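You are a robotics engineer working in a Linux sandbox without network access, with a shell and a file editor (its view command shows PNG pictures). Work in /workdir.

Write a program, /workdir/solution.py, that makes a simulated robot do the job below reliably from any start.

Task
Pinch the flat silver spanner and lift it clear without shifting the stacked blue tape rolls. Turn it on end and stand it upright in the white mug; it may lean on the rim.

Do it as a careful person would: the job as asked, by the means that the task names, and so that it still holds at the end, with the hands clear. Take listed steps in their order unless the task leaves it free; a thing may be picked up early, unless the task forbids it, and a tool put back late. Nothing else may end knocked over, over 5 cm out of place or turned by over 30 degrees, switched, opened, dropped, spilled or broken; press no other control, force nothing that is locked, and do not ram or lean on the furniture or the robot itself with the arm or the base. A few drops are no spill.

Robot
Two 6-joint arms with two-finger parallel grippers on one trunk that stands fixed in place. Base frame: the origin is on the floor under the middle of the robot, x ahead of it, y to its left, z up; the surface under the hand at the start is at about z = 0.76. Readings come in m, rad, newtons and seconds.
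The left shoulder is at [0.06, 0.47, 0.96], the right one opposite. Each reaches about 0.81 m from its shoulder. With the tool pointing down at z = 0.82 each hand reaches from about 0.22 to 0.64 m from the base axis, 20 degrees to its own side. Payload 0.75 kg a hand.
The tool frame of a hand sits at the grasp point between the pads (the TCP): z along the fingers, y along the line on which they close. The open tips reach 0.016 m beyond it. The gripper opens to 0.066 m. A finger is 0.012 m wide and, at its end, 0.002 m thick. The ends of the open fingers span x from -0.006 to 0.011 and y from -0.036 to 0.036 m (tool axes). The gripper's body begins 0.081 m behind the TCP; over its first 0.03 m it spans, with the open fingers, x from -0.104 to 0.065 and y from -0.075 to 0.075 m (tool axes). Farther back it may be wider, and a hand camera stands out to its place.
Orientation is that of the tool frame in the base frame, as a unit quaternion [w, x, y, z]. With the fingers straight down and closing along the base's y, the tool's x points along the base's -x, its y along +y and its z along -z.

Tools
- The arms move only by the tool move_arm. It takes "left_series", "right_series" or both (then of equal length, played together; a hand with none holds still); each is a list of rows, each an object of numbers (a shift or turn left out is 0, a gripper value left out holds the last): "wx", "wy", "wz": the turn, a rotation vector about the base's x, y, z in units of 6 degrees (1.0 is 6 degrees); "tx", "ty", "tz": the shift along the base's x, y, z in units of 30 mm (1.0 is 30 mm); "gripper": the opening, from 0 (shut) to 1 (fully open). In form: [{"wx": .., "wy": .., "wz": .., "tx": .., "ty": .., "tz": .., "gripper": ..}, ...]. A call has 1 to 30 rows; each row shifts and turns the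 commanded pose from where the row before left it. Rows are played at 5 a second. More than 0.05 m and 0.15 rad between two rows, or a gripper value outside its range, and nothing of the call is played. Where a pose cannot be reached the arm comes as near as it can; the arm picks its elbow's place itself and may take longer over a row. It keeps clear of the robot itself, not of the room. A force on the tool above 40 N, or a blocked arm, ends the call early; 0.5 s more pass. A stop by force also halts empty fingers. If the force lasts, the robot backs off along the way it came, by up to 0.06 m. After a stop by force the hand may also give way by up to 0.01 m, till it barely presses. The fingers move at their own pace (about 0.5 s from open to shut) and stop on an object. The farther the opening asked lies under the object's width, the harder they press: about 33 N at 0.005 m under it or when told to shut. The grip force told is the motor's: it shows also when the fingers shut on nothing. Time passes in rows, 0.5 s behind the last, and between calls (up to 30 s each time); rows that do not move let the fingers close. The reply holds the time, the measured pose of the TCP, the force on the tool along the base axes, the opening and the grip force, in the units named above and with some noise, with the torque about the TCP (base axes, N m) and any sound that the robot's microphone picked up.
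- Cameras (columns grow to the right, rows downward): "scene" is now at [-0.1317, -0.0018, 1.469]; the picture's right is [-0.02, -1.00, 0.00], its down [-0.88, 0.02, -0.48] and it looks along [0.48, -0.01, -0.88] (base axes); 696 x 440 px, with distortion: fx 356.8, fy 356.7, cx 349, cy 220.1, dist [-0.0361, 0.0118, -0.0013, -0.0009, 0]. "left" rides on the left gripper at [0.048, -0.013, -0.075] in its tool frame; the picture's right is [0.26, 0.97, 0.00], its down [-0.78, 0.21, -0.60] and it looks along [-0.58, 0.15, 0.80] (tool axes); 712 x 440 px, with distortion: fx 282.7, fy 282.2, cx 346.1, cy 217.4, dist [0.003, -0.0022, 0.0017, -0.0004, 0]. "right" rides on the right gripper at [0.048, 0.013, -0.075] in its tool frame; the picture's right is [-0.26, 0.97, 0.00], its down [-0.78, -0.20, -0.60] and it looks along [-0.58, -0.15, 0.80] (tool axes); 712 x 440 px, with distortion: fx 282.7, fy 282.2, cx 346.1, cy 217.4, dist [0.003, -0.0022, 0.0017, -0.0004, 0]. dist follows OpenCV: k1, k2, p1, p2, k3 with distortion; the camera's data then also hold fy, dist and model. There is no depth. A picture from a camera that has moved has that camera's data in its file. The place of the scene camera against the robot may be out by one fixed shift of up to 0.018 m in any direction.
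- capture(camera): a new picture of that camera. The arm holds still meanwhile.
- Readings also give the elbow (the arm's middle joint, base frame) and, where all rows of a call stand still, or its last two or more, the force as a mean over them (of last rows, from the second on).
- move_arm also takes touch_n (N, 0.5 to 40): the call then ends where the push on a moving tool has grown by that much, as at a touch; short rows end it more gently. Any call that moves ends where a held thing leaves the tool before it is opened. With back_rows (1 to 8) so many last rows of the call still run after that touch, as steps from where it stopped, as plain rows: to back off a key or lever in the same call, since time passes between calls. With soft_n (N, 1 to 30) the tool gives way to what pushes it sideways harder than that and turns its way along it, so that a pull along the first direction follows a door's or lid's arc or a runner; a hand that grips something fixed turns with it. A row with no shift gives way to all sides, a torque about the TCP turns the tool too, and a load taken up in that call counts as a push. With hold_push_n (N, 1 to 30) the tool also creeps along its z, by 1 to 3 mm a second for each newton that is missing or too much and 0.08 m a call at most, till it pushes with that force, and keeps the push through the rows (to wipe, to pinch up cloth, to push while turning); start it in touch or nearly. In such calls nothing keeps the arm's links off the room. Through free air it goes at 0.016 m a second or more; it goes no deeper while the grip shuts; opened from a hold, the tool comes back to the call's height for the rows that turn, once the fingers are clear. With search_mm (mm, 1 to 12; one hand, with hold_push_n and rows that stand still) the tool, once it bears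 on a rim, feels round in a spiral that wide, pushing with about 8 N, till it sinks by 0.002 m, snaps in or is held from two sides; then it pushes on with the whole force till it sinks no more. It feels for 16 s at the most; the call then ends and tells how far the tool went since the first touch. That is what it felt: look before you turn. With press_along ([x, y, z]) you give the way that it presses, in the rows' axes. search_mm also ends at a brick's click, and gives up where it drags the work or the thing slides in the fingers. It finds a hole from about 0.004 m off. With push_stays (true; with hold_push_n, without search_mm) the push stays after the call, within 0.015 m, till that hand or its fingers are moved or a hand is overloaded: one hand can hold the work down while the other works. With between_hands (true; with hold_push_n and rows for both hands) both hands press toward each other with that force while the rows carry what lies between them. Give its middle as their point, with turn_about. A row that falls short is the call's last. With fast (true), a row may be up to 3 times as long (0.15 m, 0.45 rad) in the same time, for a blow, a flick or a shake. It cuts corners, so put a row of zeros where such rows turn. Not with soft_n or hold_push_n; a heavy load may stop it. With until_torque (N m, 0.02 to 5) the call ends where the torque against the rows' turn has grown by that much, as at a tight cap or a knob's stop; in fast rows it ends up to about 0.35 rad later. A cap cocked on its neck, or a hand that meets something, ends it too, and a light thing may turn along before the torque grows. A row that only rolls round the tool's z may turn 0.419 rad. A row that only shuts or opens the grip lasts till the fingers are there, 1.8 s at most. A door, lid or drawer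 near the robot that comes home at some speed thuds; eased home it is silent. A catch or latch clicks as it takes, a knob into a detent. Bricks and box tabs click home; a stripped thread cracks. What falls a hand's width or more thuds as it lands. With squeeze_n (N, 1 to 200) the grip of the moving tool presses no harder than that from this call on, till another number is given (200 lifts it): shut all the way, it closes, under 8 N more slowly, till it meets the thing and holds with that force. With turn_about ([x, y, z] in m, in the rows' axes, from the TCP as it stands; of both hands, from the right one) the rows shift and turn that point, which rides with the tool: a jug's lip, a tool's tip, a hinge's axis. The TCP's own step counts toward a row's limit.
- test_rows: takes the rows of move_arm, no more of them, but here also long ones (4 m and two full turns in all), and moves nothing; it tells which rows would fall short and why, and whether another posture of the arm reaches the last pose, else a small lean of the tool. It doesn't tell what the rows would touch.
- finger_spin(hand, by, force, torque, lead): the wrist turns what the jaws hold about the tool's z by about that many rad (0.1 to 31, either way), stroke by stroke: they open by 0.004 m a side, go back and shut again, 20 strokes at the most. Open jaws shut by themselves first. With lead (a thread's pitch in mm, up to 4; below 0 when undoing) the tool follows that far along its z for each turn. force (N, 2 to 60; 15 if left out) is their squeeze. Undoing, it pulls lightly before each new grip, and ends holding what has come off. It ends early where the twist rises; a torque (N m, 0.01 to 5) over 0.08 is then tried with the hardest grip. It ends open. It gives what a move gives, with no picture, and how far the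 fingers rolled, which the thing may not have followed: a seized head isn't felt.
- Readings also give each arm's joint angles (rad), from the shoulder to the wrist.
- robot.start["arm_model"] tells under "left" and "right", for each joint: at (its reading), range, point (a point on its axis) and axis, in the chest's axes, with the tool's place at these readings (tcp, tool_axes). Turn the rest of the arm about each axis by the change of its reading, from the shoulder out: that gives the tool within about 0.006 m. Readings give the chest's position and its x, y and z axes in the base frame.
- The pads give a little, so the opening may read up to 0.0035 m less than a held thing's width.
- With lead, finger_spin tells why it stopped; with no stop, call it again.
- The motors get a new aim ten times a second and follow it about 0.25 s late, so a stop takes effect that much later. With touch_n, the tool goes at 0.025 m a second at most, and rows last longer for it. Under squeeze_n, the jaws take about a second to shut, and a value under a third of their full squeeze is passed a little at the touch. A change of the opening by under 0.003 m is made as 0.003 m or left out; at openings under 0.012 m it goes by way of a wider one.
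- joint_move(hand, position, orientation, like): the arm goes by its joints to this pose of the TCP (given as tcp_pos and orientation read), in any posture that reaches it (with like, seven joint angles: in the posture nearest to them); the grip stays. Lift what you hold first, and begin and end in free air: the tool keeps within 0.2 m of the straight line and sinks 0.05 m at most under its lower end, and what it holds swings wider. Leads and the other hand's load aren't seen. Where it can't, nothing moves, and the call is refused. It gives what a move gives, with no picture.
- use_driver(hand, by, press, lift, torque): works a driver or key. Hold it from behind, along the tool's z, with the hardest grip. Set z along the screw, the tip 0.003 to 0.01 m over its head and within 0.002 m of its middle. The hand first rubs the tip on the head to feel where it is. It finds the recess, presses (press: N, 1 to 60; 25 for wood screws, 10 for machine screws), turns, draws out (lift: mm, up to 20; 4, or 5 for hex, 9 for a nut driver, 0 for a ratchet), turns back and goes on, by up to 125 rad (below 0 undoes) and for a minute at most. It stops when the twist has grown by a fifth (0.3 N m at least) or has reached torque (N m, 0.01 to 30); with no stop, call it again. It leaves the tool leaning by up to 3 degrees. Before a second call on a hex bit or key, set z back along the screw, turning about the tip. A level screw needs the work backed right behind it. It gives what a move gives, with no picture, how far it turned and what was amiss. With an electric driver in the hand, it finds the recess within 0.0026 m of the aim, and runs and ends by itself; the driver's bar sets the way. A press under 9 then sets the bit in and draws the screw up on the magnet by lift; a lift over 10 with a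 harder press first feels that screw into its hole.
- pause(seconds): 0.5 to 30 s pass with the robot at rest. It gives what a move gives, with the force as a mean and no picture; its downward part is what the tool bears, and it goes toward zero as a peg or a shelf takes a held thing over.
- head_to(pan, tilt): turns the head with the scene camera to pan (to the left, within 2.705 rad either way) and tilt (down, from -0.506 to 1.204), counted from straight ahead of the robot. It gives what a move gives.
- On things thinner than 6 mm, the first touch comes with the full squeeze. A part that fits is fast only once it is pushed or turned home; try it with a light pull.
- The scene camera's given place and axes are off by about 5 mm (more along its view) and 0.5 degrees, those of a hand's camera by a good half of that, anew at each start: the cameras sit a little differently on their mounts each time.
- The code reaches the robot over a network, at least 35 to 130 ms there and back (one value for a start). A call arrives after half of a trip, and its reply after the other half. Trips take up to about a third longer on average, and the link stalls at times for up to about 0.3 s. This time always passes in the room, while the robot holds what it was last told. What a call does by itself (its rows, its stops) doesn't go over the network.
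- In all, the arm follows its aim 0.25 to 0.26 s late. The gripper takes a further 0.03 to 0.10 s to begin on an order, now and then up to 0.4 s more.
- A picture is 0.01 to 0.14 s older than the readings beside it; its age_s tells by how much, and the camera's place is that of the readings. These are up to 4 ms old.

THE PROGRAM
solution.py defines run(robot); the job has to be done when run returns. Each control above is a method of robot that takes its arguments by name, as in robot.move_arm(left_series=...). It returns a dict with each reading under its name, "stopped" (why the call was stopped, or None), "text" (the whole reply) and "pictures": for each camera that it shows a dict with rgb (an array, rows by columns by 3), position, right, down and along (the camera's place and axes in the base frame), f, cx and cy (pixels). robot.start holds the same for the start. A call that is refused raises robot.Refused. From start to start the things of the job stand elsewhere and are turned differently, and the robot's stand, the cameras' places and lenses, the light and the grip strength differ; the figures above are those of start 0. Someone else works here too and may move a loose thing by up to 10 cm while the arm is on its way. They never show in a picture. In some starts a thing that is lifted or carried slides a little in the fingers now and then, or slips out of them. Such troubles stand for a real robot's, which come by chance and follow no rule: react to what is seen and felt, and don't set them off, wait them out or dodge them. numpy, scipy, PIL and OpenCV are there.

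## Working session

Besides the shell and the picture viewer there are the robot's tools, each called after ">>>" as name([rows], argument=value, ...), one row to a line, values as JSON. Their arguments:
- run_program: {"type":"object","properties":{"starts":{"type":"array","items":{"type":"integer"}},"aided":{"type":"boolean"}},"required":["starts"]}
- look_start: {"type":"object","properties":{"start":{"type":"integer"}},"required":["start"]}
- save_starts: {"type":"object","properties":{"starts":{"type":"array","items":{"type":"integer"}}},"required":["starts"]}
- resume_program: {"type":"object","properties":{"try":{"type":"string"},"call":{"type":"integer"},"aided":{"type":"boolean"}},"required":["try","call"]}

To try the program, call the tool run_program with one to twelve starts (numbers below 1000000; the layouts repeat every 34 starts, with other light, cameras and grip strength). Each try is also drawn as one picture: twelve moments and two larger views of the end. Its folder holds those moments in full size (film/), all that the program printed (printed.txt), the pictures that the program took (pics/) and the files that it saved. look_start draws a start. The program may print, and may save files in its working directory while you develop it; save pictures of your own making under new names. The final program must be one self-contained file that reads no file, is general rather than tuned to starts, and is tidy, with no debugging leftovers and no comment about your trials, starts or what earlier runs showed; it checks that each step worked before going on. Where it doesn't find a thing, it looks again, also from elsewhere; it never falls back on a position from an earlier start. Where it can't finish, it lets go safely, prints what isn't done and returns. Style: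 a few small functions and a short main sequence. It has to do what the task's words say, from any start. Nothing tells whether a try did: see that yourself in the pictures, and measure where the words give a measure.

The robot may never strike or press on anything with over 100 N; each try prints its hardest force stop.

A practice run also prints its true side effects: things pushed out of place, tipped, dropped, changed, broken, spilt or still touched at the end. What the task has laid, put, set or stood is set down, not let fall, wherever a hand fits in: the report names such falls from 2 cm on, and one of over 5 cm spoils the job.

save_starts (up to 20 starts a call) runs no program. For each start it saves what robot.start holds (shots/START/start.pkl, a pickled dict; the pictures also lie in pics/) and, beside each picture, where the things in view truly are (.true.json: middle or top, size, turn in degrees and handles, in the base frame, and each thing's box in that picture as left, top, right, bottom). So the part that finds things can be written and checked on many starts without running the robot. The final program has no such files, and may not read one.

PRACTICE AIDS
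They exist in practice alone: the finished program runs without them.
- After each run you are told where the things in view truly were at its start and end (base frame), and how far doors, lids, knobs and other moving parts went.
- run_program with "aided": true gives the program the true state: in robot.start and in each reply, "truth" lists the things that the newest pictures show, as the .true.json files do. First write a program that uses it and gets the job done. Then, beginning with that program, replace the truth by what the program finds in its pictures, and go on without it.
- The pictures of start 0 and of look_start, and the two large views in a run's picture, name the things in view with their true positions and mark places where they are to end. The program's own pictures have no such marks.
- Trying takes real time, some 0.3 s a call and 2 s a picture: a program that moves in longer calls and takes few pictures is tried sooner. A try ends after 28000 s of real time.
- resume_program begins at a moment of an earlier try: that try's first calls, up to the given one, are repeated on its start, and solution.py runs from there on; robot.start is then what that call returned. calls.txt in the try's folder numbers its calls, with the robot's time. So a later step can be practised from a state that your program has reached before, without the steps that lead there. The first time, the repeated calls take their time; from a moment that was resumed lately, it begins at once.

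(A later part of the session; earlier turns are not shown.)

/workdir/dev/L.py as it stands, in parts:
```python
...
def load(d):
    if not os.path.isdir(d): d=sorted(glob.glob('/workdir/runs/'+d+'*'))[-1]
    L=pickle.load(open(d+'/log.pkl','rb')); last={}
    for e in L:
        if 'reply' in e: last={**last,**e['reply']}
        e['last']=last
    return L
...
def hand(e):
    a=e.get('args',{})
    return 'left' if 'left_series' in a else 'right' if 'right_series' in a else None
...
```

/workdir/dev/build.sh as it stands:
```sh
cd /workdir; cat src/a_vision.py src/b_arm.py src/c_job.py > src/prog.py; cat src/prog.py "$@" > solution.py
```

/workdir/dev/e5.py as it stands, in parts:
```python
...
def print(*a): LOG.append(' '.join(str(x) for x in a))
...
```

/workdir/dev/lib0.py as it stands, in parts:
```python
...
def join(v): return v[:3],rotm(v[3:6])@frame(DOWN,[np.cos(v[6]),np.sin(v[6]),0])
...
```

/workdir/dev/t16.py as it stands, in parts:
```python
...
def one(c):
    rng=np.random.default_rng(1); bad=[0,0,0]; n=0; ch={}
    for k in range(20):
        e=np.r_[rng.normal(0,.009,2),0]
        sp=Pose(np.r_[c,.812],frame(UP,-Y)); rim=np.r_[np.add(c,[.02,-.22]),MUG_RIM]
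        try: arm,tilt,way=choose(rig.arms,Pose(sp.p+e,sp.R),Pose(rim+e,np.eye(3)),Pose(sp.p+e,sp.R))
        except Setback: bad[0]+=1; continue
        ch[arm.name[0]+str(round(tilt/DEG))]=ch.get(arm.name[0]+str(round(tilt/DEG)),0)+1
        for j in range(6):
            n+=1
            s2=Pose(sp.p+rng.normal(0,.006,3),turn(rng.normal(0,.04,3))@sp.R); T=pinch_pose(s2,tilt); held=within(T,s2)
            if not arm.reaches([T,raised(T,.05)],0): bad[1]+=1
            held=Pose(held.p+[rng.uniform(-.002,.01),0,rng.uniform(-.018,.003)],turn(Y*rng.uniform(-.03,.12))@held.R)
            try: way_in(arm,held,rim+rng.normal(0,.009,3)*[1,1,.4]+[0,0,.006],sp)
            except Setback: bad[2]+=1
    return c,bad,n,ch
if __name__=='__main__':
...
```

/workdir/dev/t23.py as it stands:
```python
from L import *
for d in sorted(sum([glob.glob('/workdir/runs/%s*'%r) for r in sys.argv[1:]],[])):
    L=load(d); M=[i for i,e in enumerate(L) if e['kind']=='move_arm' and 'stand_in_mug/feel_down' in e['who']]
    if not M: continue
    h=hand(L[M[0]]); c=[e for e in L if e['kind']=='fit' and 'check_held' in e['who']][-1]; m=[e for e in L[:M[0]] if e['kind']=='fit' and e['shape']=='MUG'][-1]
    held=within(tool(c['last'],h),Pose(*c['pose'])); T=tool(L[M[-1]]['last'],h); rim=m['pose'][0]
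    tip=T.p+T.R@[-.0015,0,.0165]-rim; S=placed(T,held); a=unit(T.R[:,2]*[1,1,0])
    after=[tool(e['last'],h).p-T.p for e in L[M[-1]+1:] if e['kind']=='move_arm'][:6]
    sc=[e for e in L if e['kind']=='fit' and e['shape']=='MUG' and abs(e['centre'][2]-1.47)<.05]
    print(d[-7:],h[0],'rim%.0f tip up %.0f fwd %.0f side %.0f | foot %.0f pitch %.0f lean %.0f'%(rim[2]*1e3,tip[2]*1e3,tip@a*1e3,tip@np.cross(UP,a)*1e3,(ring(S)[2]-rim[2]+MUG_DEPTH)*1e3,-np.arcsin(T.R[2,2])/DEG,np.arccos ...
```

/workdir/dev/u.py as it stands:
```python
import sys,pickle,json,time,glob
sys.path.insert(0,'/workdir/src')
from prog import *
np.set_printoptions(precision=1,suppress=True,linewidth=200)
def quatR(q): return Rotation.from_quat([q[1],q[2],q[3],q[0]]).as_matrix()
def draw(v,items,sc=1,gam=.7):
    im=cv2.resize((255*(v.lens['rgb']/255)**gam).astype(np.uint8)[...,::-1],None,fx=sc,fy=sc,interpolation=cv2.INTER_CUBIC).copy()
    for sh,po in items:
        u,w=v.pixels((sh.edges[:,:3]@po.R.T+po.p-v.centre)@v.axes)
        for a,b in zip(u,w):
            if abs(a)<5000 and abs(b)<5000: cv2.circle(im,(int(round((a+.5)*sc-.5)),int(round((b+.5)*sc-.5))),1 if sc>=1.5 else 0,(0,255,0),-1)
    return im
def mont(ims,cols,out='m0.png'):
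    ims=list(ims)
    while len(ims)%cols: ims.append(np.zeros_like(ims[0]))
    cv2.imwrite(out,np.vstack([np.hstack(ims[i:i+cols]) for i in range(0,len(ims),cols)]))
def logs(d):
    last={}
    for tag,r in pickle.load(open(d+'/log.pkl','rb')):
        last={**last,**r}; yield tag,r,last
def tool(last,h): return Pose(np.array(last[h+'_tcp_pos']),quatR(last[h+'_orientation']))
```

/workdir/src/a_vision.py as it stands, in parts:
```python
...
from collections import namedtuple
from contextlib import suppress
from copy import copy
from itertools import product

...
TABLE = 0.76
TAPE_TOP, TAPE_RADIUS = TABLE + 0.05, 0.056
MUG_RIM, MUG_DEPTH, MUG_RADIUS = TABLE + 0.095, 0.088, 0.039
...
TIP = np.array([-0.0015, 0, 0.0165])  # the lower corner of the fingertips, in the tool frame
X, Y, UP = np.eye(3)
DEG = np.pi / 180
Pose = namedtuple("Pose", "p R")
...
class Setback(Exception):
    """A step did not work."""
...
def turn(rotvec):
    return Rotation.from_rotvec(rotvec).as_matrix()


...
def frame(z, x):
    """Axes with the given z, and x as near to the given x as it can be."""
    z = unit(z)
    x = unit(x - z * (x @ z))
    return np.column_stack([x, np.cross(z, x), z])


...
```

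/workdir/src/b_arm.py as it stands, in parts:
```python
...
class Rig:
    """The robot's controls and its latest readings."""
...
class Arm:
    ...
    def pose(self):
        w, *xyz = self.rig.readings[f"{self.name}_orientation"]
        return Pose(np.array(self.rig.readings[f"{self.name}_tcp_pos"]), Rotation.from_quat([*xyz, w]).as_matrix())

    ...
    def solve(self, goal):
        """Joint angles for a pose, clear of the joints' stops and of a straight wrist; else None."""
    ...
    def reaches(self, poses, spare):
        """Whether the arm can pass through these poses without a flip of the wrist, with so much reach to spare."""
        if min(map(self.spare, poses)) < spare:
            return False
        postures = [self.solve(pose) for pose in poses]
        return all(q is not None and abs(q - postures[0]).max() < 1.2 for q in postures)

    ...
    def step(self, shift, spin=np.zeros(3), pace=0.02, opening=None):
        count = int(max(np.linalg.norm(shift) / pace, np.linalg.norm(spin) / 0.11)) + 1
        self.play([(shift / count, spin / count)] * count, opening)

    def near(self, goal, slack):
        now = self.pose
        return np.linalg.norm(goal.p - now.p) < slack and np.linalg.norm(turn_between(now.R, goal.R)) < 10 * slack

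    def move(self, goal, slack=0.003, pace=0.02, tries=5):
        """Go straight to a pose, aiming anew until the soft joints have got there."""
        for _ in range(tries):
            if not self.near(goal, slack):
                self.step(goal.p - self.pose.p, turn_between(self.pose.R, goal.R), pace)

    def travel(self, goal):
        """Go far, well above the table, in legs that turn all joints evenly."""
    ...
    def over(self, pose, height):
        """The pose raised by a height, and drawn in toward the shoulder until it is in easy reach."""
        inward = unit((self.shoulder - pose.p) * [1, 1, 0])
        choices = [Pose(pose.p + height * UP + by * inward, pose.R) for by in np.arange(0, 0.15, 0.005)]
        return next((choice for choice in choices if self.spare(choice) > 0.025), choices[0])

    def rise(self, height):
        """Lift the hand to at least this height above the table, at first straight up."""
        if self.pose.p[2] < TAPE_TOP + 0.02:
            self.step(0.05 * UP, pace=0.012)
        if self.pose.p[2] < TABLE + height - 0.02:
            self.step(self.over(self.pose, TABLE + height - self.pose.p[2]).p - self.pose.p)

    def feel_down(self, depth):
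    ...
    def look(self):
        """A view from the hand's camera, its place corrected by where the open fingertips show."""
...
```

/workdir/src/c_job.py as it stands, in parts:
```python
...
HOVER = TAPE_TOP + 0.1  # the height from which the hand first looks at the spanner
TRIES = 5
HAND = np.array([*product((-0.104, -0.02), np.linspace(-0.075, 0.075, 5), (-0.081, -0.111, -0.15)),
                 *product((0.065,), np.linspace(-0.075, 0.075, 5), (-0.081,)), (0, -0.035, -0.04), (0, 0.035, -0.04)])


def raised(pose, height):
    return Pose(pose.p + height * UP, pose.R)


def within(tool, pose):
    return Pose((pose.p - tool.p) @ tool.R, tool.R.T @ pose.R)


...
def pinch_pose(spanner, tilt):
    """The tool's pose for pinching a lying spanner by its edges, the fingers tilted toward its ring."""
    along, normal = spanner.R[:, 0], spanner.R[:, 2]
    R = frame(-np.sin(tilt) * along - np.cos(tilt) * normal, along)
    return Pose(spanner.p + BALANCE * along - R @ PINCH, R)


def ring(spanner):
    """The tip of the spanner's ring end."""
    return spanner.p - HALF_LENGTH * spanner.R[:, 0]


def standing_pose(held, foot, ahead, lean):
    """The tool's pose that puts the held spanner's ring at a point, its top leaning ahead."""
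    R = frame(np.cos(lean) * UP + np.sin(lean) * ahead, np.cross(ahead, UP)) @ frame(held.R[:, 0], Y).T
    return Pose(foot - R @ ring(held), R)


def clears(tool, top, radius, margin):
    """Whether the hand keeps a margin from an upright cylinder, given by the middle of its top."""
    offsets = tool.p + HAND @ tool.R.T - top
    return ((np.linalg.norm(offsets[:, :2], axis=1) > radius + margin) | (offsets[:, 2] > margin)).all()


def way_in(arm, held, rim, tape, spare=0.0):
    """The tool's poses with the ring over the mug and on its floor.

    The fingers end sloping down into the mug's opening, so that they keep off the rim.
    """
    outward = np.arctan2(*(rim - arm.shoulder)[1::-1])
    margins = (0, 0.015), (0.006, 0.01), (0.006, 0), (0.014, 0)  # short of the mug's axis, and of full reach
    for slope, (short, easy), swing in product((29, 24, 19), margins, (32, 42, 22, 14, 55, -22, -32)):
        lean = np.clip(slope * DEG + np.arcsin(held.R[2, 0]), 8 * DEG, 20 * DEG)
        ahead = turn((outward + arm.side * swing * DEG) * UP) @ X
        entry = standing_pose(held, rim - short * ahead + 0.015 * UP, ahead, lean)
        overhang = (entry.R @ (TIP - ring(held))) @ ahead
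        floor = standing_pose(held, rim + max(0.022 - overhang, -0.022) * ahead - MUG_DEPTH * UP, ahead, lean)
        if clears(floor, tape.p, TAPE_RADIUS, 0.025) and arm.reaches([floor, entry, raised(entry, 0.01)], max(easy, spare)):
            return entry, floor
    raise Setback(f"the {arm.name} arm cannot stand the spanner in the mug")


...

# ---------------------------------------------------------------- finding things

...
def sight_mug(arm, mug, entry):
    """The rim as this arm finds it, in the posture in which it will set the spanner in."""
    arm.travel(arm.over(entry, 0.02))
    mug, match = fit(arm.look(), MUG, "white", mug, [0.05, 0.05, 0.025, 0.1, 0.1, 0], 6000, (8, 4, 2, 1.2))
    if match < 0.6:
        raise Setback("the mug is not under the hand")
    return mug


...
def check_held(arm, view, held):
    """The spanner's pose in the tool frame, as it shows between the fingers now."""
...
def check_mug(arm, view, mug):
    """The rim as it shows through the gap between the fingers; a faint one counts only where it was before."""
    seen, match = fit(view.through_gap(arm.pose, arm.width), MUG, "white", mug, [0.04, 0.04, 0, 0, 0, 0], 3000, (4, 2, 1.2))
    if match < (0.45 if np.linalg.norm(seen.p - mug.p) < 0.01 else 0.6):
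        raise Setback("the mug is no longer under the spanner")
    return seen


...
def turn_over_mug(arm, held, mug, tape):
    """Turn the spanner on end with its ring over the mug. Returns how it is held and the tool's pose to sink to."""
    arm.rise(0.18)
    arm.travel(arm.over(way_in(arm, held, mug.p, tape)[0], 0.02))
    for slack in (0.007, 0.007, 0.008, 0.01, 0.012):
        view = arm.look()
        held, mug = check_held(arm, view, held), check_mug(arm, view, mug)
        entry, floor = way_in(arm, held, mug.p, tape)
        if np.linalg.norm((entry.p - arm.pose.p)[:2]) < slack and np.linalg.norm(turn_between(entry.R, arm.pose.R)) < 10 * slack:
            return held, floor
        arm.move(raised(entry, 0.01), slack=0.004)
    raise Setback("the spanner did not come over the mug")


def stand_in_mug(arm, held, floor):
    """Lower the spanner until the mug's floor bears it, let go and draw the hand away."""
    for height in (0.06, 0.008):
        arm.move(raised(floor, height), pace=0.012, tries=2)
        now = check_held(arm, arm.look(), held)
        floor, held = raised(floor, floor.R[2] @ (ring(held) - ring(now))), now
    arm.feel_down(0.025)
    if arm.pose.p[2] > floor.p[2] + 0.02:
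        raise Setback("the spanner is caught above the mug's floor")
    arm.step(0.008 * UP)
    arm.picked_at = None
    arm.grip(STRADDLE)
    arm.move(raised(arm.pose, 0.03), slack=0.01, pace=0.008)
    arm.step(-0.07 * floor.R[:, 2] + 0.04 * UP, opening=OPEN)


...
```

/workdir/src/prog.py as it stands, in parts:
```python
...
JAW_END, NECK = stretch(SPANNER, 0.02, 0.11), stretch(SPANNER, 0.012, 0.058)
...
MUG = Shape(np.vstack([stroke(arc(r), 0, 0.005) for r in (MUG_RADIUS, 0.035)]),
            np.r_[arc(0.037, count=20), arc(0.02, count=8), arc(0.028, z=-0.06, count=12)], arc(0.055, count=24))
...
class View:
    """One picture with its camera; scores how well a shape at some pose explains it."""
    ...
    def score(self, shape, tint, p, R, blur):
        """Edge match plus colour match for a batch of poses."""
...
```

```bash
cd /workdir; python3 - <<'E'
p='/workdir/src/c_job.py'; s=open(p).read()
old=s[s.index('def way_in(arm'):s.index('# ---------------------------------------------------------------- finding things')]
new='''def mug_poses(held, rim, way):
    """The tool's poses with the ring over the mug and on its floor.

    The fingers end sloping down into the mug's opening, so that they keep off the rim.
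    """
    lean = np.clip(way.slope + np.arcsin(held.R[2, 0]), 8 * DEG, 20 * DEG)
    floor = standing_pose(held, rim - MUG_DEPTH * UP, way.ahead, lean)
    overhang = (floor.R @ (TIP - ring(held))) @ way.ahead
    floor = Pose(floor.p + max(0.022 - overhang, -0.022) * way.ahead, floor.R)
    return standing_pose(held, rim + 0.025 * UP, way.ahead, lean - way.ease), floor


def way_in(arm, held, rim, tape, spares=(0.02, 0.01, 0)):
    """A way into the mug that keeps clear of the tape and leaves reach to spare; or None."""
    outward = np.arctan2(*(rim - arm.shoulder)[1::-1])
    for slope, spare, ease, swing in product((29, 24, 19), spares, (0, 5, 10), (32, 42, 22, 55, -22, -32)):
        way = Way(turn((outward + arm.side * swing * DEG) * UP) @ X, slope * DEG, ease * DEG)
        entry, floor = mug_poses(held, rim, way)
        if clears(floor, tape.p, TAPE_RADIUS, 0.025) and arm.reaches([floor, entry], spare):
            return way
    return None


def choose(arms, spanner, mug, tape):
    """An arm, a tilt for its pinch and its pose over the mug, if possible with some reach to spare."""
    for spare, tilt, arm in product((0.025, 0.015, 0.007, 0), np.array([14, 20, 5, 28, 36, -3]) * DEG, arms):
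        tool = pinch_pose(spanner, tilt)
        held = within(tool, spanner)
        free = clears(tool, mug.p, MUG_RADIUS, 0.005) and clears(tool, tape.p, TAPE_RADIUS, 0.005)
        if free and arm.reaches([tool, raised(tool, 0.05)], spare) and way_in(arm, held, mug.p, tape, [spare]):
            return arm, tilt, mug_poses(held, mug.p, way_in(arm, held, mug.p, tape))[0]
    raise Setback("neither hand can get at both the spanner and the mug")


'''
s=s.replace(old,new)
old=s[s.index('    arm.rise(0.18)'):s.index('def stand_in_mug')]
new='''    way = way_in(arm, held, mug.p, tape)
    if not way:
        raise Setback("the mug is out of reach with the spanner held like this")
    arm.rise(0.18)
    arm.travel(raised(mug_poses(held, mug.p, way)[0], 0.015))
    for slack in (0.007, 0.007, 0.008, 0.01, 0.012):
        view = arm.look()
        held, mug = check_held(arm, view, held), check_mug(arm, view, mug)
        entry, floor = mug_poses(held, mug.p, way)
        if arm.near(raised(entry, arm.pose.p[2] - entry.p[2]), slack):
            return held, floor
        if not arm.reaches([floor, entry], 0):
            break
        arm.move(entry, slack=0.005, tries=3)
    raise Setback("the spanner did not come over the mug")


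'''
s=s.replace(old,new)
s=s.replace("arm.travel(arm.over(entry, 0.02))","arm.travel(arm.over(entry, 0.015))")
s=s.replace('''TRIES = 5
''','''TRIES = 5
# A way into the mug: the direction that the fingers point in, their slope at the end, and how much less at the rim.
Way = namedtuple("Way", "ahead slope ease")
''')
open(p,'w').write(s)
p='/workdir/src/b_arm.py'; s=open(p).read()
s=s.replace('''            self.step(self.over(self.pose, TABLE + height - self.pose.p[2]).p - self.pose.p)
''','''            self.move(self.over(self.pose, TABLE + height - self.pose.p[2]), slack=0.015)
''')
open(p,'w').write(s)
p='/workdir/src/a_vision.py'; s=open(p).read()
s=s.replace("from contextlib import suppress\n","")
open(p,'w').write(s)
E
sh dev/build.sh dev/hook.py; cd dev; cat > t24.py <<'E'
from u import *
class R: start=pickle.load(open('/workdir/shots/0/start.pkl','rb'))
rig=Rig(R); a=rig.arms[0]
for c in [(.38,.12),(.43,.12),(.38,.07),(.48,.12),(.48,.02),(.38,.22),(.38,.17),(.43,.17),(.38,.02),(.43,.07)]:
    sp=Pose(np.r_[c,.812],frame(UP,-Y)); rim=Pose(np.r_[np.add(c,[.02,-.22]),MUG_RIM],np.eye(3))
    t=time.time(); arm,tilt,entry=choose(rig.arms,sp,rim,sp); t=time.time()-t
    T=pinch_pose(sp,tilt); held=within(T,sp); way=way_in(arm,held,rim.p,sp); en,fl=mug_poses(held,rim.p,way)
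    hov=arm.over(Pose(T.p + 0.1 * np.tan(tilt + 0.3) * sp.R[:, 0], T.R), HOVER - T.p[2])
    out=np.arctan2(*(rim.p - arm.shoulder)[1::-1]); sw=(np.arctan2(en.R[1,2],en.R[0,2])-out)/DEG*arm.side
    print(c,arm.name,round(tilt/DEG),'swing %.0f slope %.0f/%.0f'%(sw,-np.arcsin(en.R[2,2])/DEG,-np.arcsin(fl.R[2,2])/DEG),'elbow hov/pinch/entry/mid/floor',[float(round(arm.solve(p)[2],2)) for p in (hov,T,raised(en,.01),raised(fl,.06),fl)],'wrist',round(arm.solve(en)[4],2),round(arm.solve(fl)[4],2),'%.1fs'%t)
E
OMP_NUM_THREADS=1 python3 t24.py
python3 - <<'E'
s=open('/workdir/dev/t16.py').read()
s=s.replace('''            try: way_in(arm,held,rim+rng.normal(0,.009,3)*[1,1,.4]+[0,0,.006],sp)
            except Setback: bad[2]+=1
''','''            r2=rim+rng.normal(0,.009,3)*[1,1,.4]+[0,0,.006]; w=way_in(arm,held,r2,sp)
            if not w: bad[2]+=1; continue
            held=Pose(held.p+[rng.uniform(-.003,.003),0,rng.uniform(-.01,.003)],turn(Y*rng.uniform(-.04,.04))@held.R)
            if not arm.reaches(mug_poses(held,r2+rng.normal(0,.003,3),w)[::-1],0): bad[3]+=1
''').replace('bad=[0,0,0]','bad=[0,0,0,0]')
open('/workdir/dev/t16.py','w').write(s)
E
OMP_NUM_THREADS=1 python3 t16.py
```

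```text
(0.38, 0.12) left 14 swing 32 slope 29/29 elbow hov/pinch/entry/mid/floor [0.88, 1.27, 0.98, 1.18, 1.21] wrist 0.72 0.63 0.0s
(0.43, 0.12) left 14 swing 22 slope 29/29 elbow hov/pinch/entry/mid/floor [0.88, 1.04, 0.87, 1.11, 1.14] wrist 0.58 0.44 0.0s
(0.38, 0.07) left 14 swing 22 slope 24/29 elbow hov/pinch/entry/mid/floor [0.86, 0.97, 0.88, 0.98, 1.01] wrist 0.53 0.45 0.0s
(0.48, 0.12) left 5 swing 22 slope 15/25 elbow hov/pinch/entry/mid/floor [0.86, 0.92, 0.89, 0.87, 0.89] wrist 0.48 0.46 0.0s
(0.48, 0.02) right 36 swing 32 slope 44/44 elbow hov/pinch/entry/mid/floor [1.45, 1.02, 1.68, 1.79, 1.84] wrist 0.7 0.53 0.0s
(0.38, 0.22) left 14 swing 32 slope 29/29 elbow hov/pinch/entry/mid/floor [1.34, 1.68, 1.51, 1.65, 1.67] wrist 0.65 0.65 0.0s
(0.38, 0.17) left 14 swing 32 slope 29/29 elbow hov/pinch/entry/mid/floor [1.09, 1.5, 1.28, 1.44, 1.46] wrist 0.67 0.63 0.0s
(0.43, 0.17) left 14 swing 32 slope 29/29 elbow hov/pinch/entry/mid/floor [0.86, 1.29, 1.09, 1.27, 1.3] wrist 0.7 0.63 0.0s
(0.38, 0.02) right 14 swing 32 slope 29/29 elbow hov/pinch/entry/mid/floor [1.33, 1.15, 2.13, 2.25, 2.28] wrist 0.68 0.79 0.0s
(0.43, 0.07) left 5 swing 22 slope 15/25 elbow hov/pinch/entry/mid/floor [0.87, 0.91, 0.76, 0.73, 0.75] wrist 0.49 0.48 0.0s
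((0.38, 0.12), [0, 0, 0, 0], 120, {'l14': 20})
((0.43, 0.12), [0, 0, 0, 0], 120, {'l14': 19, 'l5': 1})
((0.38, 0.07), [0, 2, 0, 0], 120, {'l14': 17, 'r20': 1, 'r14': 2})
((0.48, 0.12), [0, 0, 2, 13], 120, {'l5': 10, 'l-3': 10})
((0.48, 0.02), [0, 0, 0, 0], 120, {'r36': 10, 'r28': 10})
((0.38, 0.22), [0, 0, 0, 0], 120, {'l14': 20})
((0.38, 0.17), [0, 0, 0, 0], 120, {'l14': 20})
((0.43, 0.17), [0, 0, 0, 0], 120, {'l14': 20})
((0.38, 0.02), [0, 0, 0, 0], 120, {'r14': 20})
((0.43, 0.07), [0, 0, 7, 22], 120, {'l5': 13, 'r28': 4, 'r36': 3})
```

```bash
cd /workdir; python3 - <<'E'
p='/workdir/src/c_job.py'; s=open(p).read()
old=s[s.index('def way_in(arm'):s.index('# ---------------------------------------------------------------- finding things')]
new='''def way_in(arm, held, rim, tape, wishes=WISHES):
    """A way into the mug that keeps clear of the tape and meets the first wish that can be met."""
    outward = np.arctan2(*(rim - arm.shoulder)[1::-1])
    for (slope, spare), ease, swing in product(wishes, (0, 5, 10), (32, 42, 22, 55, -22, -32)):
        way = Way(turn((outward + arm.side * swing * DEG) * UP) @ X, slope * DEG, ease * DEG)
        entry, floor = mug_poses(held, rim, way)
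        if clears(floor, tape.p, TAPE_RADIUS, 0.025) and arm.reaches([entry, floor], spare):
            return way
    raise Setback(f"the {arm.name} arm cannot stand the spanner in the mug")


def choose(arms, spanner, mug, tape):
    """An arm, a tilt for its pinch and its pose over the mug."""
    for (slope, spare), tilt, arm in product(WISHES, np.array([14, 20, 5, 28, 36]) * DEG, arms):
        tool = pinch_pose(spanner, tilt)
        held = within(tool, spanner)
        free = clears(tool, mug.p, MUG_RADIUS, 0.005) and clears(tool, tape.p, TAPE_RADIUS, 0.005)
        if free and arm.reaches([tool, raised(tool, 0.05)], spare):
            with suppress(Setback):
                return arm, tilt, mug_poses(held, mug.p, way_in(arm, held, mug.p, tape, [(slope, spare)]))[0]
    raise Setback("neither hand can get at both the spanner and the mug")


'''
s=s.replace(old,new)
old=s[s.index('    way = way_in(arm, held, mug.p, tape)\n    if not way'):s.index('def stand_in_mug')]
new='''    way = way_in(arm, held, mug.p, tape)
    arm.rise(0.18)
    arm.travel(arm.over(mug_poses(held, mug.p, way)[0], 0.015))
    for slack in (0.007, 0.007, 0.008, 0.01, 0.012):
        view = arm.look()
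        held, mug = check_held(arm, view, held), check_mug(arm, view, mug)
        if not arm.reaches(mug_poses(held, mug.p, way), 0):
            way = way_in(arm, held, mug.p, tape)
        entry, floor = mug_poses(held, mug.p, way)
        if arm.near(raised(entry, arm.pose.p[2] - entry.p[2]), slack):
            return held, floor
        arm.move(entry, slack=0.005, tries=3)
    raise Setback("the spanner did not come over the mug")


'''
s=s.replace(old,new)
s=s.replace('''Way = namedtuple("Way", "ahead slope ease")
''','''Way = namedtuple("Way", "ahead slope ease")
WISHES = (29, 0.025), (29, 0.015), (29, 0.007), (24, 0.007), (19, 0.007), (19, 0)  # slope, and reach to spare
''')
open(p,'w').write(s)
p='/workdir/src/a_vision.py'; s=open(p).read()
s=s.replace("from copy import copy\n","from contextlib import suppress\nfrom copy import copy\n")
open(p,'w').write(s)
s=open('/workdir/dev/t16.py').read()
s=s.replace('''; w=way_in(arm,held,r2,sp)
            if not w: bad[2]+=1; continue
''','''
            try: w=way_in(arm,held,r2,sp)
            except Setback: bad[2]+=1; continue
            ch['s%d'%round(w.slope/DEG)]=ch.get('s%d'%round(w.slope/DEG),0)+1
''')
open('/workdir/dev/t16.py','w').write(s)
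E
sh dev/build.sh dev/hook.py; cd dev; OMP_NUM_THREADS=1 python3 t24.py;  OMP_NUM_THREADS=1 python3 t16.py
```

```text
(0.38, 0.12) left 14 swing 32 slope 29/29 elbow hov/pinch/entry/mid/floor [0.88, 1.27, 0.98, 1.18, 1.21] wrist 0.72 0.63 0.0s
(0.43, 0.12) left 14 swing 22 slope 29/29 elbow hov/pinch/entry/mid/floor [0.88, 1.04, 0.87, 1.11, 1.14] wrist 0.58 0.44 0.0s
(0.38, 0.07) left 14 swing 22 slope 24/29 elbow hov/pinch/entry/mid/floor [0.86, 0.97, 0.88, 0.98, 1.01] wrist 0.53 0.45 0.0s
(0.48, 0.12) left 5 swing 22 slope 15/25 elbow hov/pinch/entry/mid/floor [0.86, 0.92, 0.89, 0.87, 0.89] wrist 0.48 0.46 0.0s
(0.48, 0.02) right 36 swing 32 slope 44/44 elbow hov/pinch/entry/mid/floor [1.45, 1.02, 1.68, 1.79, 1.84] wrist 0.7 0.53 0.0s
(0.38, 0.22) left 14 swing 32 slope 29/29 elbow hov/pinch/entry/mid/floor [1.34, 1.68, 1.51, 1.65, 1.67] wrist 0.65 0.65 0.0s
(0.38, 0.17) left 14 swing 32 slope 29/29 elbow hov/pinch/entry/mid/floor [1.09, 1.5, 1.28, 1.44, 1.46] wrist 0.67 0.63 0.0s
(0.43, 0.17) left 14 swing 32 slope 29/29 elbow hov/pinch/entry/mid/floor [0.86, 1.29, 1.09, 1.27, 1.3] wrist 0.7 0.63 0.0s
(0.38, 0.02) right 14 swing 32 slope 29/29 elbow hov/pinch/entry/mid/floor [1.33, 1.15, 2.13, 2.25, 2.28] wrist 0.68 0.79 0.0s
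(0.43, 0.07) right 36 swing 32 slope 44/44 elbow hov/pinch/entry/mid/floor [1.53, 1.03, 1.73, 1.84, 1.89] wrist 0.69 0.53 0.0s
((0.38, 0.12), [0, 0, 0, 0], 120, {'l14': 20, 's29': 120})
((0.43, 0.12), [0, 0, 0, 0], 120, {'l14': 19, 's29': 120, 'l5': 1})
((0.38, 0.07), [0, 2, 0, 0], 120, {'l14': 17, 's29': 120, 'r20': 1, 'r14': 2})
((0.48, 0.12), [0, 0, 1, 12], 120, {'l5': 20, 's24': 10, 's29': 108, 's19': 1})
((0.48, 0.02), [0, 0, 0, 0], 120, {'r36': 10, 's29': 120, 'r28': 10})
((0.38, 0.22), [0, 0, 0, 0], 120, {'l14': 20, 's29': 120})
((0.38, 0.17), [0, 0, 0, 0], 120, {'l14': 20, 's29': 120})
((0.43, 0.17), [0, 0, 0, 0], 120, {'l14': 20, 's29': 120})
((0.38, 0.02), [0, 0, 0, 0], 120, {'r14': 20, 's29': 120})
((0.43, 0.07), [0, 0, 0, 4], 120, {'r36': 9, 's29': 117, 'r28': 10, 'l5': 1, 's24': 2, 's19': 1})
```

>>> run_program(starts=[81,99,89,75,88])

```text
start 81: the program ran to its end; ended at 97 s after 70 calls; force stops 0; side effects: none; picture: runs/024_start81/film.png
truly, at the start (base frame, m): 14 mm spanner middle [0.48, 0.12, 0.812], turned -90.0 degrees; mug top [0.5, -0.1, 0.767], turned -90.0 degrees; masking tape middle [0.48, 0.12, 0.797], turned -90.0 degrees; masking tape middle [0.48, 0.12, 0.772], turned -90.0 degrees; test box switch middle [0.609, 0.1, 0.812], turned to -12.0 degrees (shut -12.0, open 12.0); black test button middle [0.64, 0.122, 0.812], slid to -0.0 (shut 0.0, open 0.002); red reset button middle [0.64, 0.083, 0.812], slid to -0.0 (shut 0.0, open 0.002); mug middle [0.5, -0.118, 0.807], turned -90.0 degrees; front test outlet middle [0.617, 0.033, 0.801], slid to -0.0 (shut 0.0, open 0.0); cross screwdriver middle [0.6, 0.32, 0.775], turned -96.0 degrees; rear test outlet middle [0.671, 0.033, 0.801], slid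 to -0.0 (shut 0.0, open 0.0); steel washer middle [0.68, 0.22, 0.761], turned -33.0 degrees; steel nut middle [0.7, 0.29, 0.764], turned -59.0 degrees; steel nut middle [0.725, 0.25, 0.764], turned -33.0 degrees; steel washer middle [0.735, 0.32, 0.761], turned -81.0 degrees; power strip cord middle [0.668, -0.18, 0.772]
truly, at the end (base frame, m): 14 mm spanner middle [0.517, -0.118, 0.844], turned -42.0 degrees; masking tape middle [0.48, 0.12, 0.797], turned -90.0 degrees
truly, parts that move: test box switch turns from -12 (shut) to 12 (open) degrees: -12 at the start, -12 to -12 on the way, -12 at the end; black test button slides from 0 (shut) to 2 (open) mm: -0 at the start, -0 to -0 on the way, -0 at the end; red reset button slides from 0 (shut) to 2 (open) mm: -0 at the start, -0 to -0 on the way, -0 at the end; front test outlet slides from 0 (shut) to 0 (open) mm: -0 at the start, -0 to -0 on the way, -0 at the end; rear test outlet slides from 0 (shut) to 0 (open) mm: -0 at the start, -0 to -0 on the way, -0 at the end; power strip switch turns from -12 (shut) to 12 (open) degrees: -12 at the start, -12 to -12 on the way, -12 at the end; number 4 strip outlet slides from 0 (shut) to 0 (open) mm: -0 at the start, -0 to -0 on the way, -0 at the end; number 1 strip outlet slides from 0 (shut) to 0 (open) mm: -0 at the start, -0 to -0 on the way, -0 at the end
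Done: the spanner stands in the mug.

start 99: the program ran to its end; ended at 95 s after 71 calls; force stops 0; side effects: none; picture: runs/024_start99/film.png
truly, at the start (base frame, m): 14 mm spanner middle [0.48, 0.12, 0.812], turned -90.0 degrees; mug middle [0.5, -0.118, 0.807], turned -90.0 degrees; masking tape middle [0.48, 0.12, 0.797], turned -90.0 degrees; masking tape middle [0.48, 0.12, 0.772], turned -90.0 degrees; front test outlet middle [0.617, 0.033, 0.801], slid to -0.0 (shut 0.0, open 0.0); test box switch middle [0.609, 0.1, 0.812], turned to -12.0 degrees (shut -12.0, open 12.0); black test button middle [0.64, 0.122, 0.812], slid to -0.0 (shut 0.0, open 0.002); red reset button middle [0.64, 0.083, 0.812], slid to -0.0 (shut 0.0, open 0.002); power strip cord middle [0.668, -0.18, 0.772]; twist tie middle [0.678, -0.187, 0.776]; rear test outlet middle [0.671, 0.033, 0.801], slid to -0.0 (shut 0.0, open 0.0); cross screwdriver middle [0.6, 0.32, 0.775], turned -96.0 degrees
truly, at the end (base frame, m): 14 mm spanner middle [0.525, -0.103, 0.844], turned -12.0 degrees; masking tape middle [0.48, 0.12, 0.797], turned -90.0 degrees
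truly, parts that move: front test outlet slides from 0 (shut) to 0 (open) mm: -0 at the start, -0 to -0 on the way, -0 at the end; test box switch turns from -12 (shut) to 12 (open) degrees: -12 at the start, -12 to -12 on the way, -12 at the end; black test button slides from 0 (shut) to 2 (open) mm: -0 at the start, -0 to -0 on the way, -0 at the end; red reset button slides from 0 (shut) to 2 (open) mm: -0 at the start, -0 to -0 on the way, -0 at the end; rear test outlet slides from 0 (shut) to 0 (open) mm: -0 at the start, -0 to -0 on the way, -0 at the end; number 4 strip outlet slides from 0 (shut) to 0 (open) mm: -0 at the start, -0 to -0 on the way, -0 at the end; power strip switch turns from -12 (shut) to 12 (open) degrees: -12 at the start, -12 to -12 on the way, -12 at the end; number 1 strip outlet slides from 0 (shut) to 0 (open) mm: -0 at the start, -0 to -0 on the way, -0 at the end
Done: the spanner stands in the mug.

start 89: the program ran to its end; ended at 77 s after 59 calls; force stops 0; side effects: none; picture: runs/024_start89/film.png
truly, at the start (base frame, m): 14 mm spanner middle [0.43, 0.07, 0.812], turned -90.0 degrees; mug middle [0.45, -0.168, 0.807], turned -90.0 degrees; power strip cord middle [0.618, -0.23, 0.772]; twist tie middle [0.628, -0.237, 0.776]; masking tape middle [0.43, 0.07, 0.797], turned -90.0 degrees; power strip switch middle [0.635, -0.382, 0.8], turned to -12.0 degrees (shut -12.0, open 12.0); front test outlet middle [0.567, -0.017, 0.801], slid to -0.0 (shut 0.0, open 0.0); number 4 strip outlet middle [0.61, -0.418, 0.789], slid to -0.0 (shut 0.0, open 0.0); masking tape middle [0.43, 0.07, 0.772], turned -90.0 degrees; power strip plug middle [0.665, -0.34, 0.776], turned 104.0 degrees; rear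 test outlet middle [0.621, -0.017, 0.801], slid to -0.0 (shut 0.0, open 0.0); number 1 strip outlet middle [0.668, -0.41, 0.789], slid to -0.0 (shut 0.0, open 0.0); test box switch middle [0.559, 0.05, 0.812], turned to -12.0 degrees (shut -12.0, open 12.0); red reset button middle [0.59, 0.033, 0.812], slid to -0.0 (shut 0.0, open 0.002); number 5 strip outlet middle [0.621, -0.489, 0.789], slid to -0.0 (shut 0.0, open 0.0); power strip middle [0.649, -0.481, 0.779], turned -82.0 degrees
truly, at the end (base frame, m): 14 mm spanner middle [0.47, -0.137, 0.844], turned 31.0 degrees; mug middle [0.449, -0.168, 0.807], turned -90.0 degrees; cross screwdriver middle [0.55, 0.27, 0.775], turned -96.0 degrees; number 4 strip outlet middle [0.61, -0.418, 0.789], slid to -0.0 (shut 0.0, open 0.0)
truly, parts that move: power strip switch turns from -12 (shut) to 12 (open) degrees: -12 at the start, -12 to -12 on the way, -12 at the end; front test outlet slides from 0 (shut) to 0 (open) mm: -0 at the start, -0 to -0 on the way, -0 at the end; number 4 strip outlet slides from 0 (shut) to 0 (open) mm: -0 at the start, -0 to -0 on the way, -0 at the end; rear test outlet slides from 0 (shut) to 0 (open) mm: -0 at the start, -0 to -0 on the way, -0 at the end; number 1 strip outlet slides from 0 (shut) to 0 (open) mm: -0 at the start, -0 to -0 on the way, -0 at the end; test box switch turns from -12 (shut) to 12 (open) degrees: -12 at the start, -12 to -12 on the way, -12 at the end; red reset button slides from 0 (shut) to 2 (open) mm: -0 at the start, -0 to -0 on the way, -0 at the end; number 5 strip outlet slides from 0 (shut) to 0 (open) mm: -0 at the start, -0 to -0 on the way, -0 at the end
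Done: the spanner stands in the mug.

start 75: the program ran to its end; ended at 79 s after 63 calls; force stops 0; side effects: none; picture: runs/024_start75/film.png
truly, at the start (base frame, m): 14 mm spanner middle [0.38, 0.07, 0.812], turned -90.0 degrees; mug top [0.4, -0.15, 0.767], turned -90.0 degrees; mug middle [0.4, -0.168, 0.807], turned -90.0 degrees; masking tape middle [0.38, 0.07, 0.797], turned -90.0 degrees; power strip cord middle [0.568, -0.23, 0.772]; twist tie middle [0.578, -0.237, 0.776]; masking tape middle [0.38, 0.07, 0.772], turned -90.0 degrees; front test outlet middle [0.517, -0.017, 0.801], slid to -0.0 (shut 0.0, open 0.0); rear test outlet middle [0.571, -0.017, 0.801], slid to -0.0 (shut 0.0, open 0.0); power strip switch middle [0.584, -0.382, 0.8], turned to -12.0 degrees (shut -12.0, open 12.0); test box switch middle [0.509, 0.05, 0.812], turned to -12.0 degrees (shut -12.0, open 12.0); red reset button middle [0.54, 0.033, 0.812], slid to -0.0 (shut 0.0, open 0.002); number 4 strip outlet middle [0.56, -0.418, 0.789], slid to -0.0 (shut 0.0, open 0.0); power strip plug middle [0.614, -0.34, 0.776], turned 104.0 degrees; black test button middle [0.54, 0.072, 0.812], slid to -0.0 (shut 0.0, open 0.002); number 1 strip outlet middle [0.618, -0.41, 0.789], slid to -0.0 (shut 0.0, open 0.0)
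truly, at the end (base frame, m): 14 mm spanner middle [0.42, -0.136, 0.844], turned 31.0 degrees; mug top [0.4, -0.15, 0.767], turned -90.0 degrees; mug middle [0.4, -0.168, 0.807], turned -90.0 degrees; cross screwdriver middle [0.5, 0.27, 0.775], turned -96.0 degrees; number 4 strip outlet middle [0.56, -0.418, 0.789], slid to -0.0 (shut 0.0, open 0.0); power strip switch middle [0.584, -0.382, 0.8], turned to -12.0 degrees (shut -12.0, open 12.0); number 5 strip outlet middle [0.571, -0.489, 0.789], slid to -0.0 (shut 0.0, open 0.0); marker pen middle [0.58, 0.4, 0.769], turned -10.0 degrees; masking tape middle [0.38, 0.07, 0.797], turned -90.0 degrees; power strip middle [0.599, -0.482, 0.779], turned -82.0 degrees
truly, parts that move: front test outlet slides from 0 (shut) to 0 (open) mm: -0 at the start, -0 to -0 on the way, -0 at the end; rear test outlet slides from 0 (shut) to 0 (open) mm: -0 at the start, -0 to -0 on the way, -0 at the end; power strip switch turns from -12 (shut) to 12 (open) degrees: -12 at the start, -12 to -12 on the way, -12 at the end; test box switch turns from -12 (shut) to 12 (open) degrees: -12 at the start, -12 to -12 on the way, -12 at the end; red reset button slides from 0 (shut) to 2 (open) mm: -0 at the start, -0 to -0 on the way, -0 at the end; number 4 strip outlet slides from 0 (shut) to 0 (open) mm: -0 at the start, -0 to -0 on the way, -0 at the end; black test button slides from 0 (shut) to 2 (open) mm: -0 at the start, -0 to -0 on the way, -0 at the end; number 1 strip outlet slides from 0 (shut) to 0 (open) mm: -0 at the start, -0 to -0 on the way, -0 at the end
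Done: the spanner stands in the mug.

start 88: the program ran to its end; ended at 79 s after 59 calls; force stops 0; side effects: none; picture: runs/024_start88/film.png
truly, at the start (base frame, m): 14 mm spanner middle [0.48, 0.02, 0.812], turned -90.0 degrees; mug top [0.5, -0.2, 0.767], turned -90.0 degrees; mug middle [0.5, -0.218, 0.807], turned -90.0 degrees; masking tape middle [0.48, 0.02, 0.797], turned -90.0 degrees; masking tape middle [0.48, 0.02, 0.772], turned -90.0 degrees; test box switch middle [0.609, 0.0, 0.812], turned to -12.0 degrees (shut -12.0, open 12.0); black test button middle [0.64, 0.022, 0.812], slid to -0.0 (shut 0.0, open 0.002); front test outlet middle [0.617, -0.067, 0.801], slid to -0.0 (shut 0.0, open 0.0); red reset button middle [0.64, -0.017, 0.812], slid to -0.0 (shut 0.0, open 0.002); cross screwdriver middle [0.6, 0.22, 0.775], turned -96.0 degrees; power strip cord middle [0.668, -0.28, 0.772]; twist tie middle [0.678, -0.287, 0.776]; rear test outlet middle [0.671, -0.067, 0.801], slid to -0.0 (shut 0.0, open 0.0); steel washer middle [0.68, 0.12, 0.761], turned -33.0 degrees
truly, at the end (base frame, m): 14 mm spanner middle [0.52, -0.187, 0.844], turned 37.0 degrees; mug top [0.5, -0.2, 0.767], turned -90.0 degrees; mug middle [0.5, -0.218, 0.807], turned -90.0 degrees
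truly, parts that move: test box switch turns from -12 (shut) to 12 (open) degrees: -12 at the start, -12 to -12 on the way, -12 at the end; black test button slides from 0 (shut) to 2 (open) mm: -0 at the start, -0 to -0 on the way, -0 at the end; front test outlet slides from 0 (shut) to 0 (open) mm: -0 at the start, -0 to -0 on the way, -0 at the end; red reset button slides from 0 (shut) to 2 (open) mm: -0 at the start, -0 to -0 on the way, -0 at the end; rear test outlet slides from 0 (shut) to 0 (open) mm: -0 at the start, -0 to -0 on the way, -0 at the end; number 4 strip outlet slides from 0 (shut) to 0 (open) mm: -0 at the start, -0 to -0 on the way, -0 at the end; power strip switch turns from -12 (shut) to 12 (open) degrees: -12 at the start, -12 to -12 on the way, -12 at the end; number 5 strip outlet slides from 0 (shut) to 0 (open) mm: -0 at the start, -0 to -0 on the way, -0 at the end
Done: the spanner stands in the mug.
```

View /workdir/runs/024_start81/film.png

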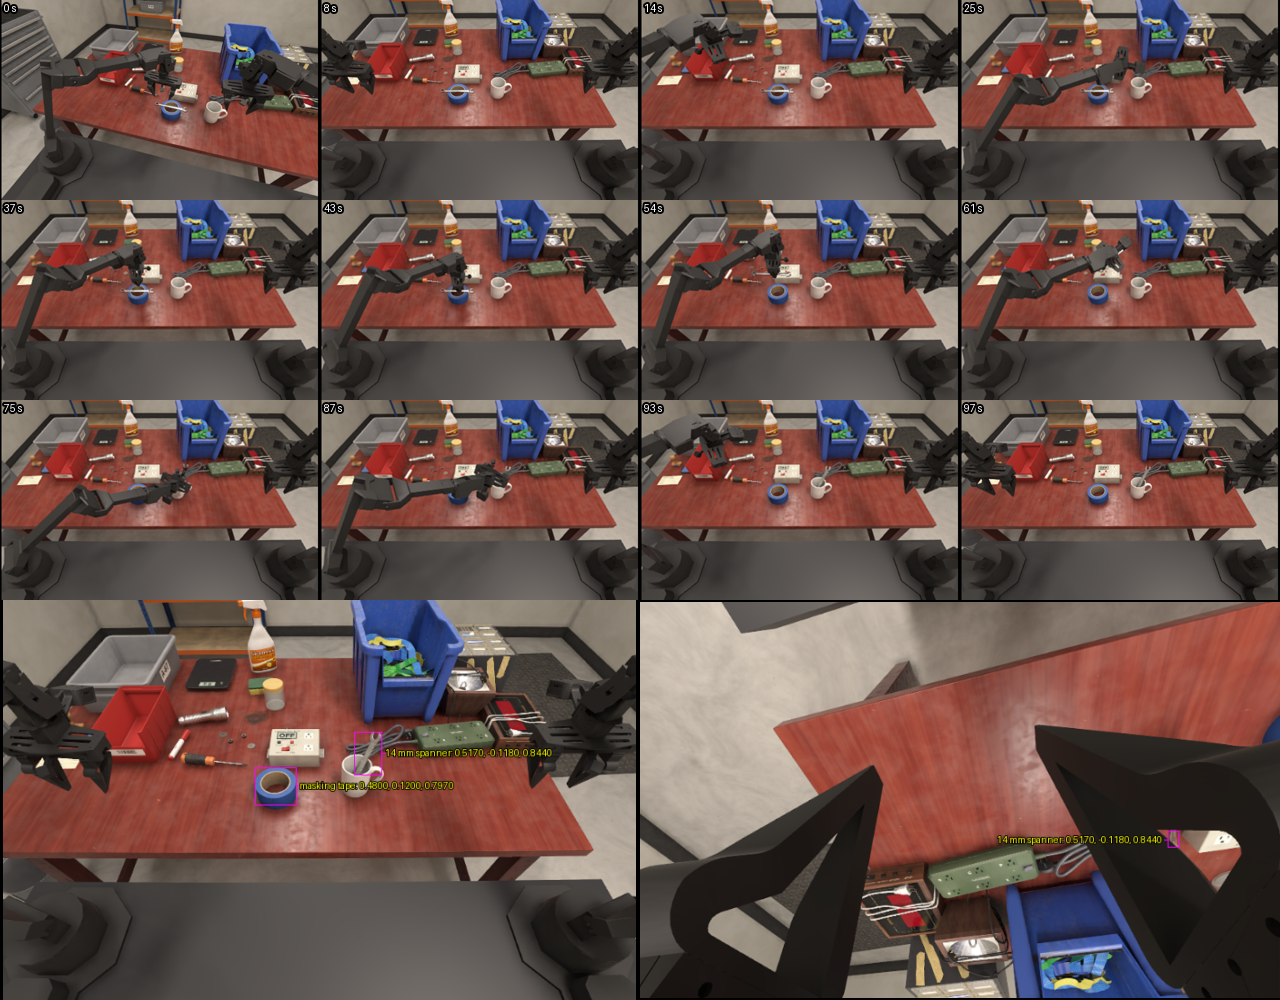

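```bash
cd /workdir/dev; cat > q7.py <<'E'
"""margins of all checks in runs: python3 q7.py PREFIX..."""
from L import *
for pre in sys.argv[1:]:
  for d in sorted(glob.glob('/workdir/runs/'+pre+'*')):
    if not os.path.exists(d+'/log.pkl'): continue
    L=load(d); m={}; Fm=0; el=9; legs=0
    for e in L:
        if e['kind']=='move_arm':
            h=hand(e); Fm=max(Fm,np.linalg.norm(e['reply'][h+'_wrist_force'])); el=min(el,e['reply'][h+'_joint angles'][3])
        if e['kind']!='fit': continue
        w=e['who']; q=e['q']
        if 'check_held' in w:
            v=View(e['pic']); v.centre=e['centre']; P=Pose(*e['pose']); k='neck'; q=v.score(NECK,None,P.p[None],P.R[None],2.5)[0]
        elif 'check_mug' in w: k='gapmug'
        elif 'sight_mug' in w and e['shape']=='MUG': k='mug'
        elif 'sight_spanner' in w and e['shape']=='SPANNER': k='span'
        elif 'fit_standing' in w: m['stand']=[q]; continue
        elif 'find_round' in w: k='s'+e['shape']
        elif 'find_spanner' in w and 'sSPAN' not in m: k='sSPAN'
        else: continue
        m.setdefault(k,[]).append(q)
    print(os.path.basename(d),' '.join('%s %.2f'%(k,min(v)) for k,v in m.items()),'F%.0f el%.2f'%(Fm,el))
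E
OMP_NUM_THREADS=1 python3 q7.py 022 023 024; OMP_NUM_THREADS=1 python3 t23.py 024_start81 024_start99 024_start89 024_start75 024_start88 2>&1 | tail -12
```

```text
022_start41 sTAPE 0.89 sMUG 1.00 sSPAN 0.74 stand 1.06 mug 1.02 span 0.43 neck 0.70 gapmug 0.67 F36 el0.23
022_start47 sTAPE 0.85 sMUG 1.00 sSPAN 0.85 stand 0.98 mug 1.02 span 0.90 neck 0.60 gapmug 0.68 F36 el0.40
022_start54 sTAPE 0.89 sMUG 0.95 sSPAN 0.66 stand 0.96 mug 0.93 span 0.79 neck 0.73 gapmug 0.81 F30 el0.56
022_start55 sTAPE 0.89 sMUG 1.04 sSPAN 0.79 stand 0.89 mug 1.04 span 0.71 neck 0.76 gapmug 0.76 F26 el0.76
022_start63 sTAPE 0.91 sMUG 0.94 sSPAN 0.74 stand 0.86 mug 0.99 span 0.77 neck 0.75 gapmug 0.68 F25 el0.69
022_start65 sTAPE 0.94 sMUG 1.01 sSPAN 0.76 stand 0.04 mug 1.08 span 0.92 neck 0.81 gapmug 0.00 F37 el0.10
022_start70 sTAPE 1.03 sMUG 0.93 sSPAN 0.73 stand 1.06 mug 1.02 span 0.90 neck 0.74 gapmug 0.84 F20 el1.30
022_start74 sTAPE 0.95 sMUG 0.96 sSPAN 0.79 stand 1.05 mug 1.05 span 0.90 neck 0.73 gapmug 0.83 F31 el0.77
023_start41 sTAPE 0.91 sMUG 0.98 sSPAN 0.70 stand 0.96 mug 1.06 span 0.89 neck 0.64 gapmug 0.65 F32 el0.76
023_start65 sTAPE 0.91 sMUG 1.00 sSPAN 0.75 stand 1.10 mug 1.13 span 0.96 neck 0.73 gapmug 0.77 F32 el0.64
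023_start66 sTAPE 1.07 sMUG 0.95 sSPAN 0.65 stand 0.98 mug 1.01 span 0.96 neck 0.67 gapmug 0.76 F34 el0.72
023_start80 sTAPE 0.88 sMUG 0.99 sSPAN 0.73 stand 0.90 mug 1.17 span 1.03 neck 0.76 gapmug 0.61 F36 el0.59
023_start81 sTAPE 0.90 sMUG 0.91 sSPAN 0.82 stand 0.99 mug 1.03 span 0.85 neck 0.46 gapmug 0.76 F37 el0.48
024_start75 sTAPE 0.90 sMUG 1.08 sSPAN 0.70 stand 0.93 mug 1.03 span 0.85 neck 0.66 gapmug 0.90 F31 el0.81
024_start81 sTAPE 0.89 sMUG 0.90 sSPAN 0.79 stand 0.93 mug 1.05 span 0.91 neck 0.42 gapmug 0.70 F30 el0.77
024_start88 sTAPE 0.87 sMUG 0.99 sSPAN 0.68 stand 0.94 mug 1.14 span 0.82 neck 0.68 gapmug 0.49 F26 el0.81
024_start89 sTAPE 1.02 sMUG 0.95 sSPAN 0.68 stand 1.09 mug 1.04 span 0.67 neck 0.68 gapmug 0.75 F25 el0.81
024_start99 sTAPE 0.95 sMUG 1.01 sSPAN 0.80 stand 1.03 mug 1.11 span 0.97 neck 0.51 gapmug 0.80 F33 el0.69
start75 r rim861 tip up -13 fwd 24 side 2 | foot -8 pitch 28 lean 7 rise [0, 0, 16, 28, 108, 138] mug [-0.  0.]
start81 l rim857 tip up -5 fwd 35 side 3 | foot -3 pitch 26 lean 20 rise [0, 0, 0, 23, 108, 132] mug [ 0. -0.]
start88 r rim861 tip up -16 fwd 21 side -1 | foot -0 pitch 48 lean 11 rise [0, 0, 11, 28, 125, 160] mug [-0. -0.]
start89 r rim855 tip up -4 fwd 24 side 1 | foot -2 pitch 42 lean 7 rise [0, -1, 9, 27, 122, 153] mug [-2. -0.]
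start99 l rim868 tip up -5 fwd 31 side -3 | foot -4 pitch 22 lean 16 rise [0, 0, -2, 24, 104, 123] mug [0. 1.]
```

```bash
cd /workdir/dev; cat > q8.py <<'E'
from L import *
for d in sys.argv[1:]:
    L=load(d); s=[]
    for i,e in enumerate(L):
        if e['kind']=='fit' and 'check_held' in e['who']:
            v=View(e['pic']); v.centre=e['centre']; P=Pose(*e['pose']); s.append('%d:neck %.2f'%(i,v.score(NECK,None,P.p[None],P.R[None],2.5)[0]))
        if e['kind']=='fit' and 'check_mug' in e['who']: s.append('%d:MUG %.2f'%(i,e['q']))
    print(d,s)
E
OMP_NUM_THREADS=1 python3 q8.py 024_start81 024_start88 024_start99
```

```text
024_start81 ['57:neck 0.76', '66:neck 0.65', '67:MUG 0.86', '70:neck 0.67', '71:MUG 0.70', '75:neck 0.42', '79:neck 0.68']
024_start88 ['51:neck 0.68', '57:neck 0.78', '58:MUG 0.81', '62:neck 0.77', '63:MUG 0.49', '67:neck 0.80', '71:neck 0.74']
024_start99 ['54:neck 0.78', '62:neck 0.51', '63:MUG 0.88', '68:neck 0.69', '69:MUG 1.00', '73:neck 0.65', '74:MUG 0.80', '77:neck 0.67', '80:neck 0.76']
```

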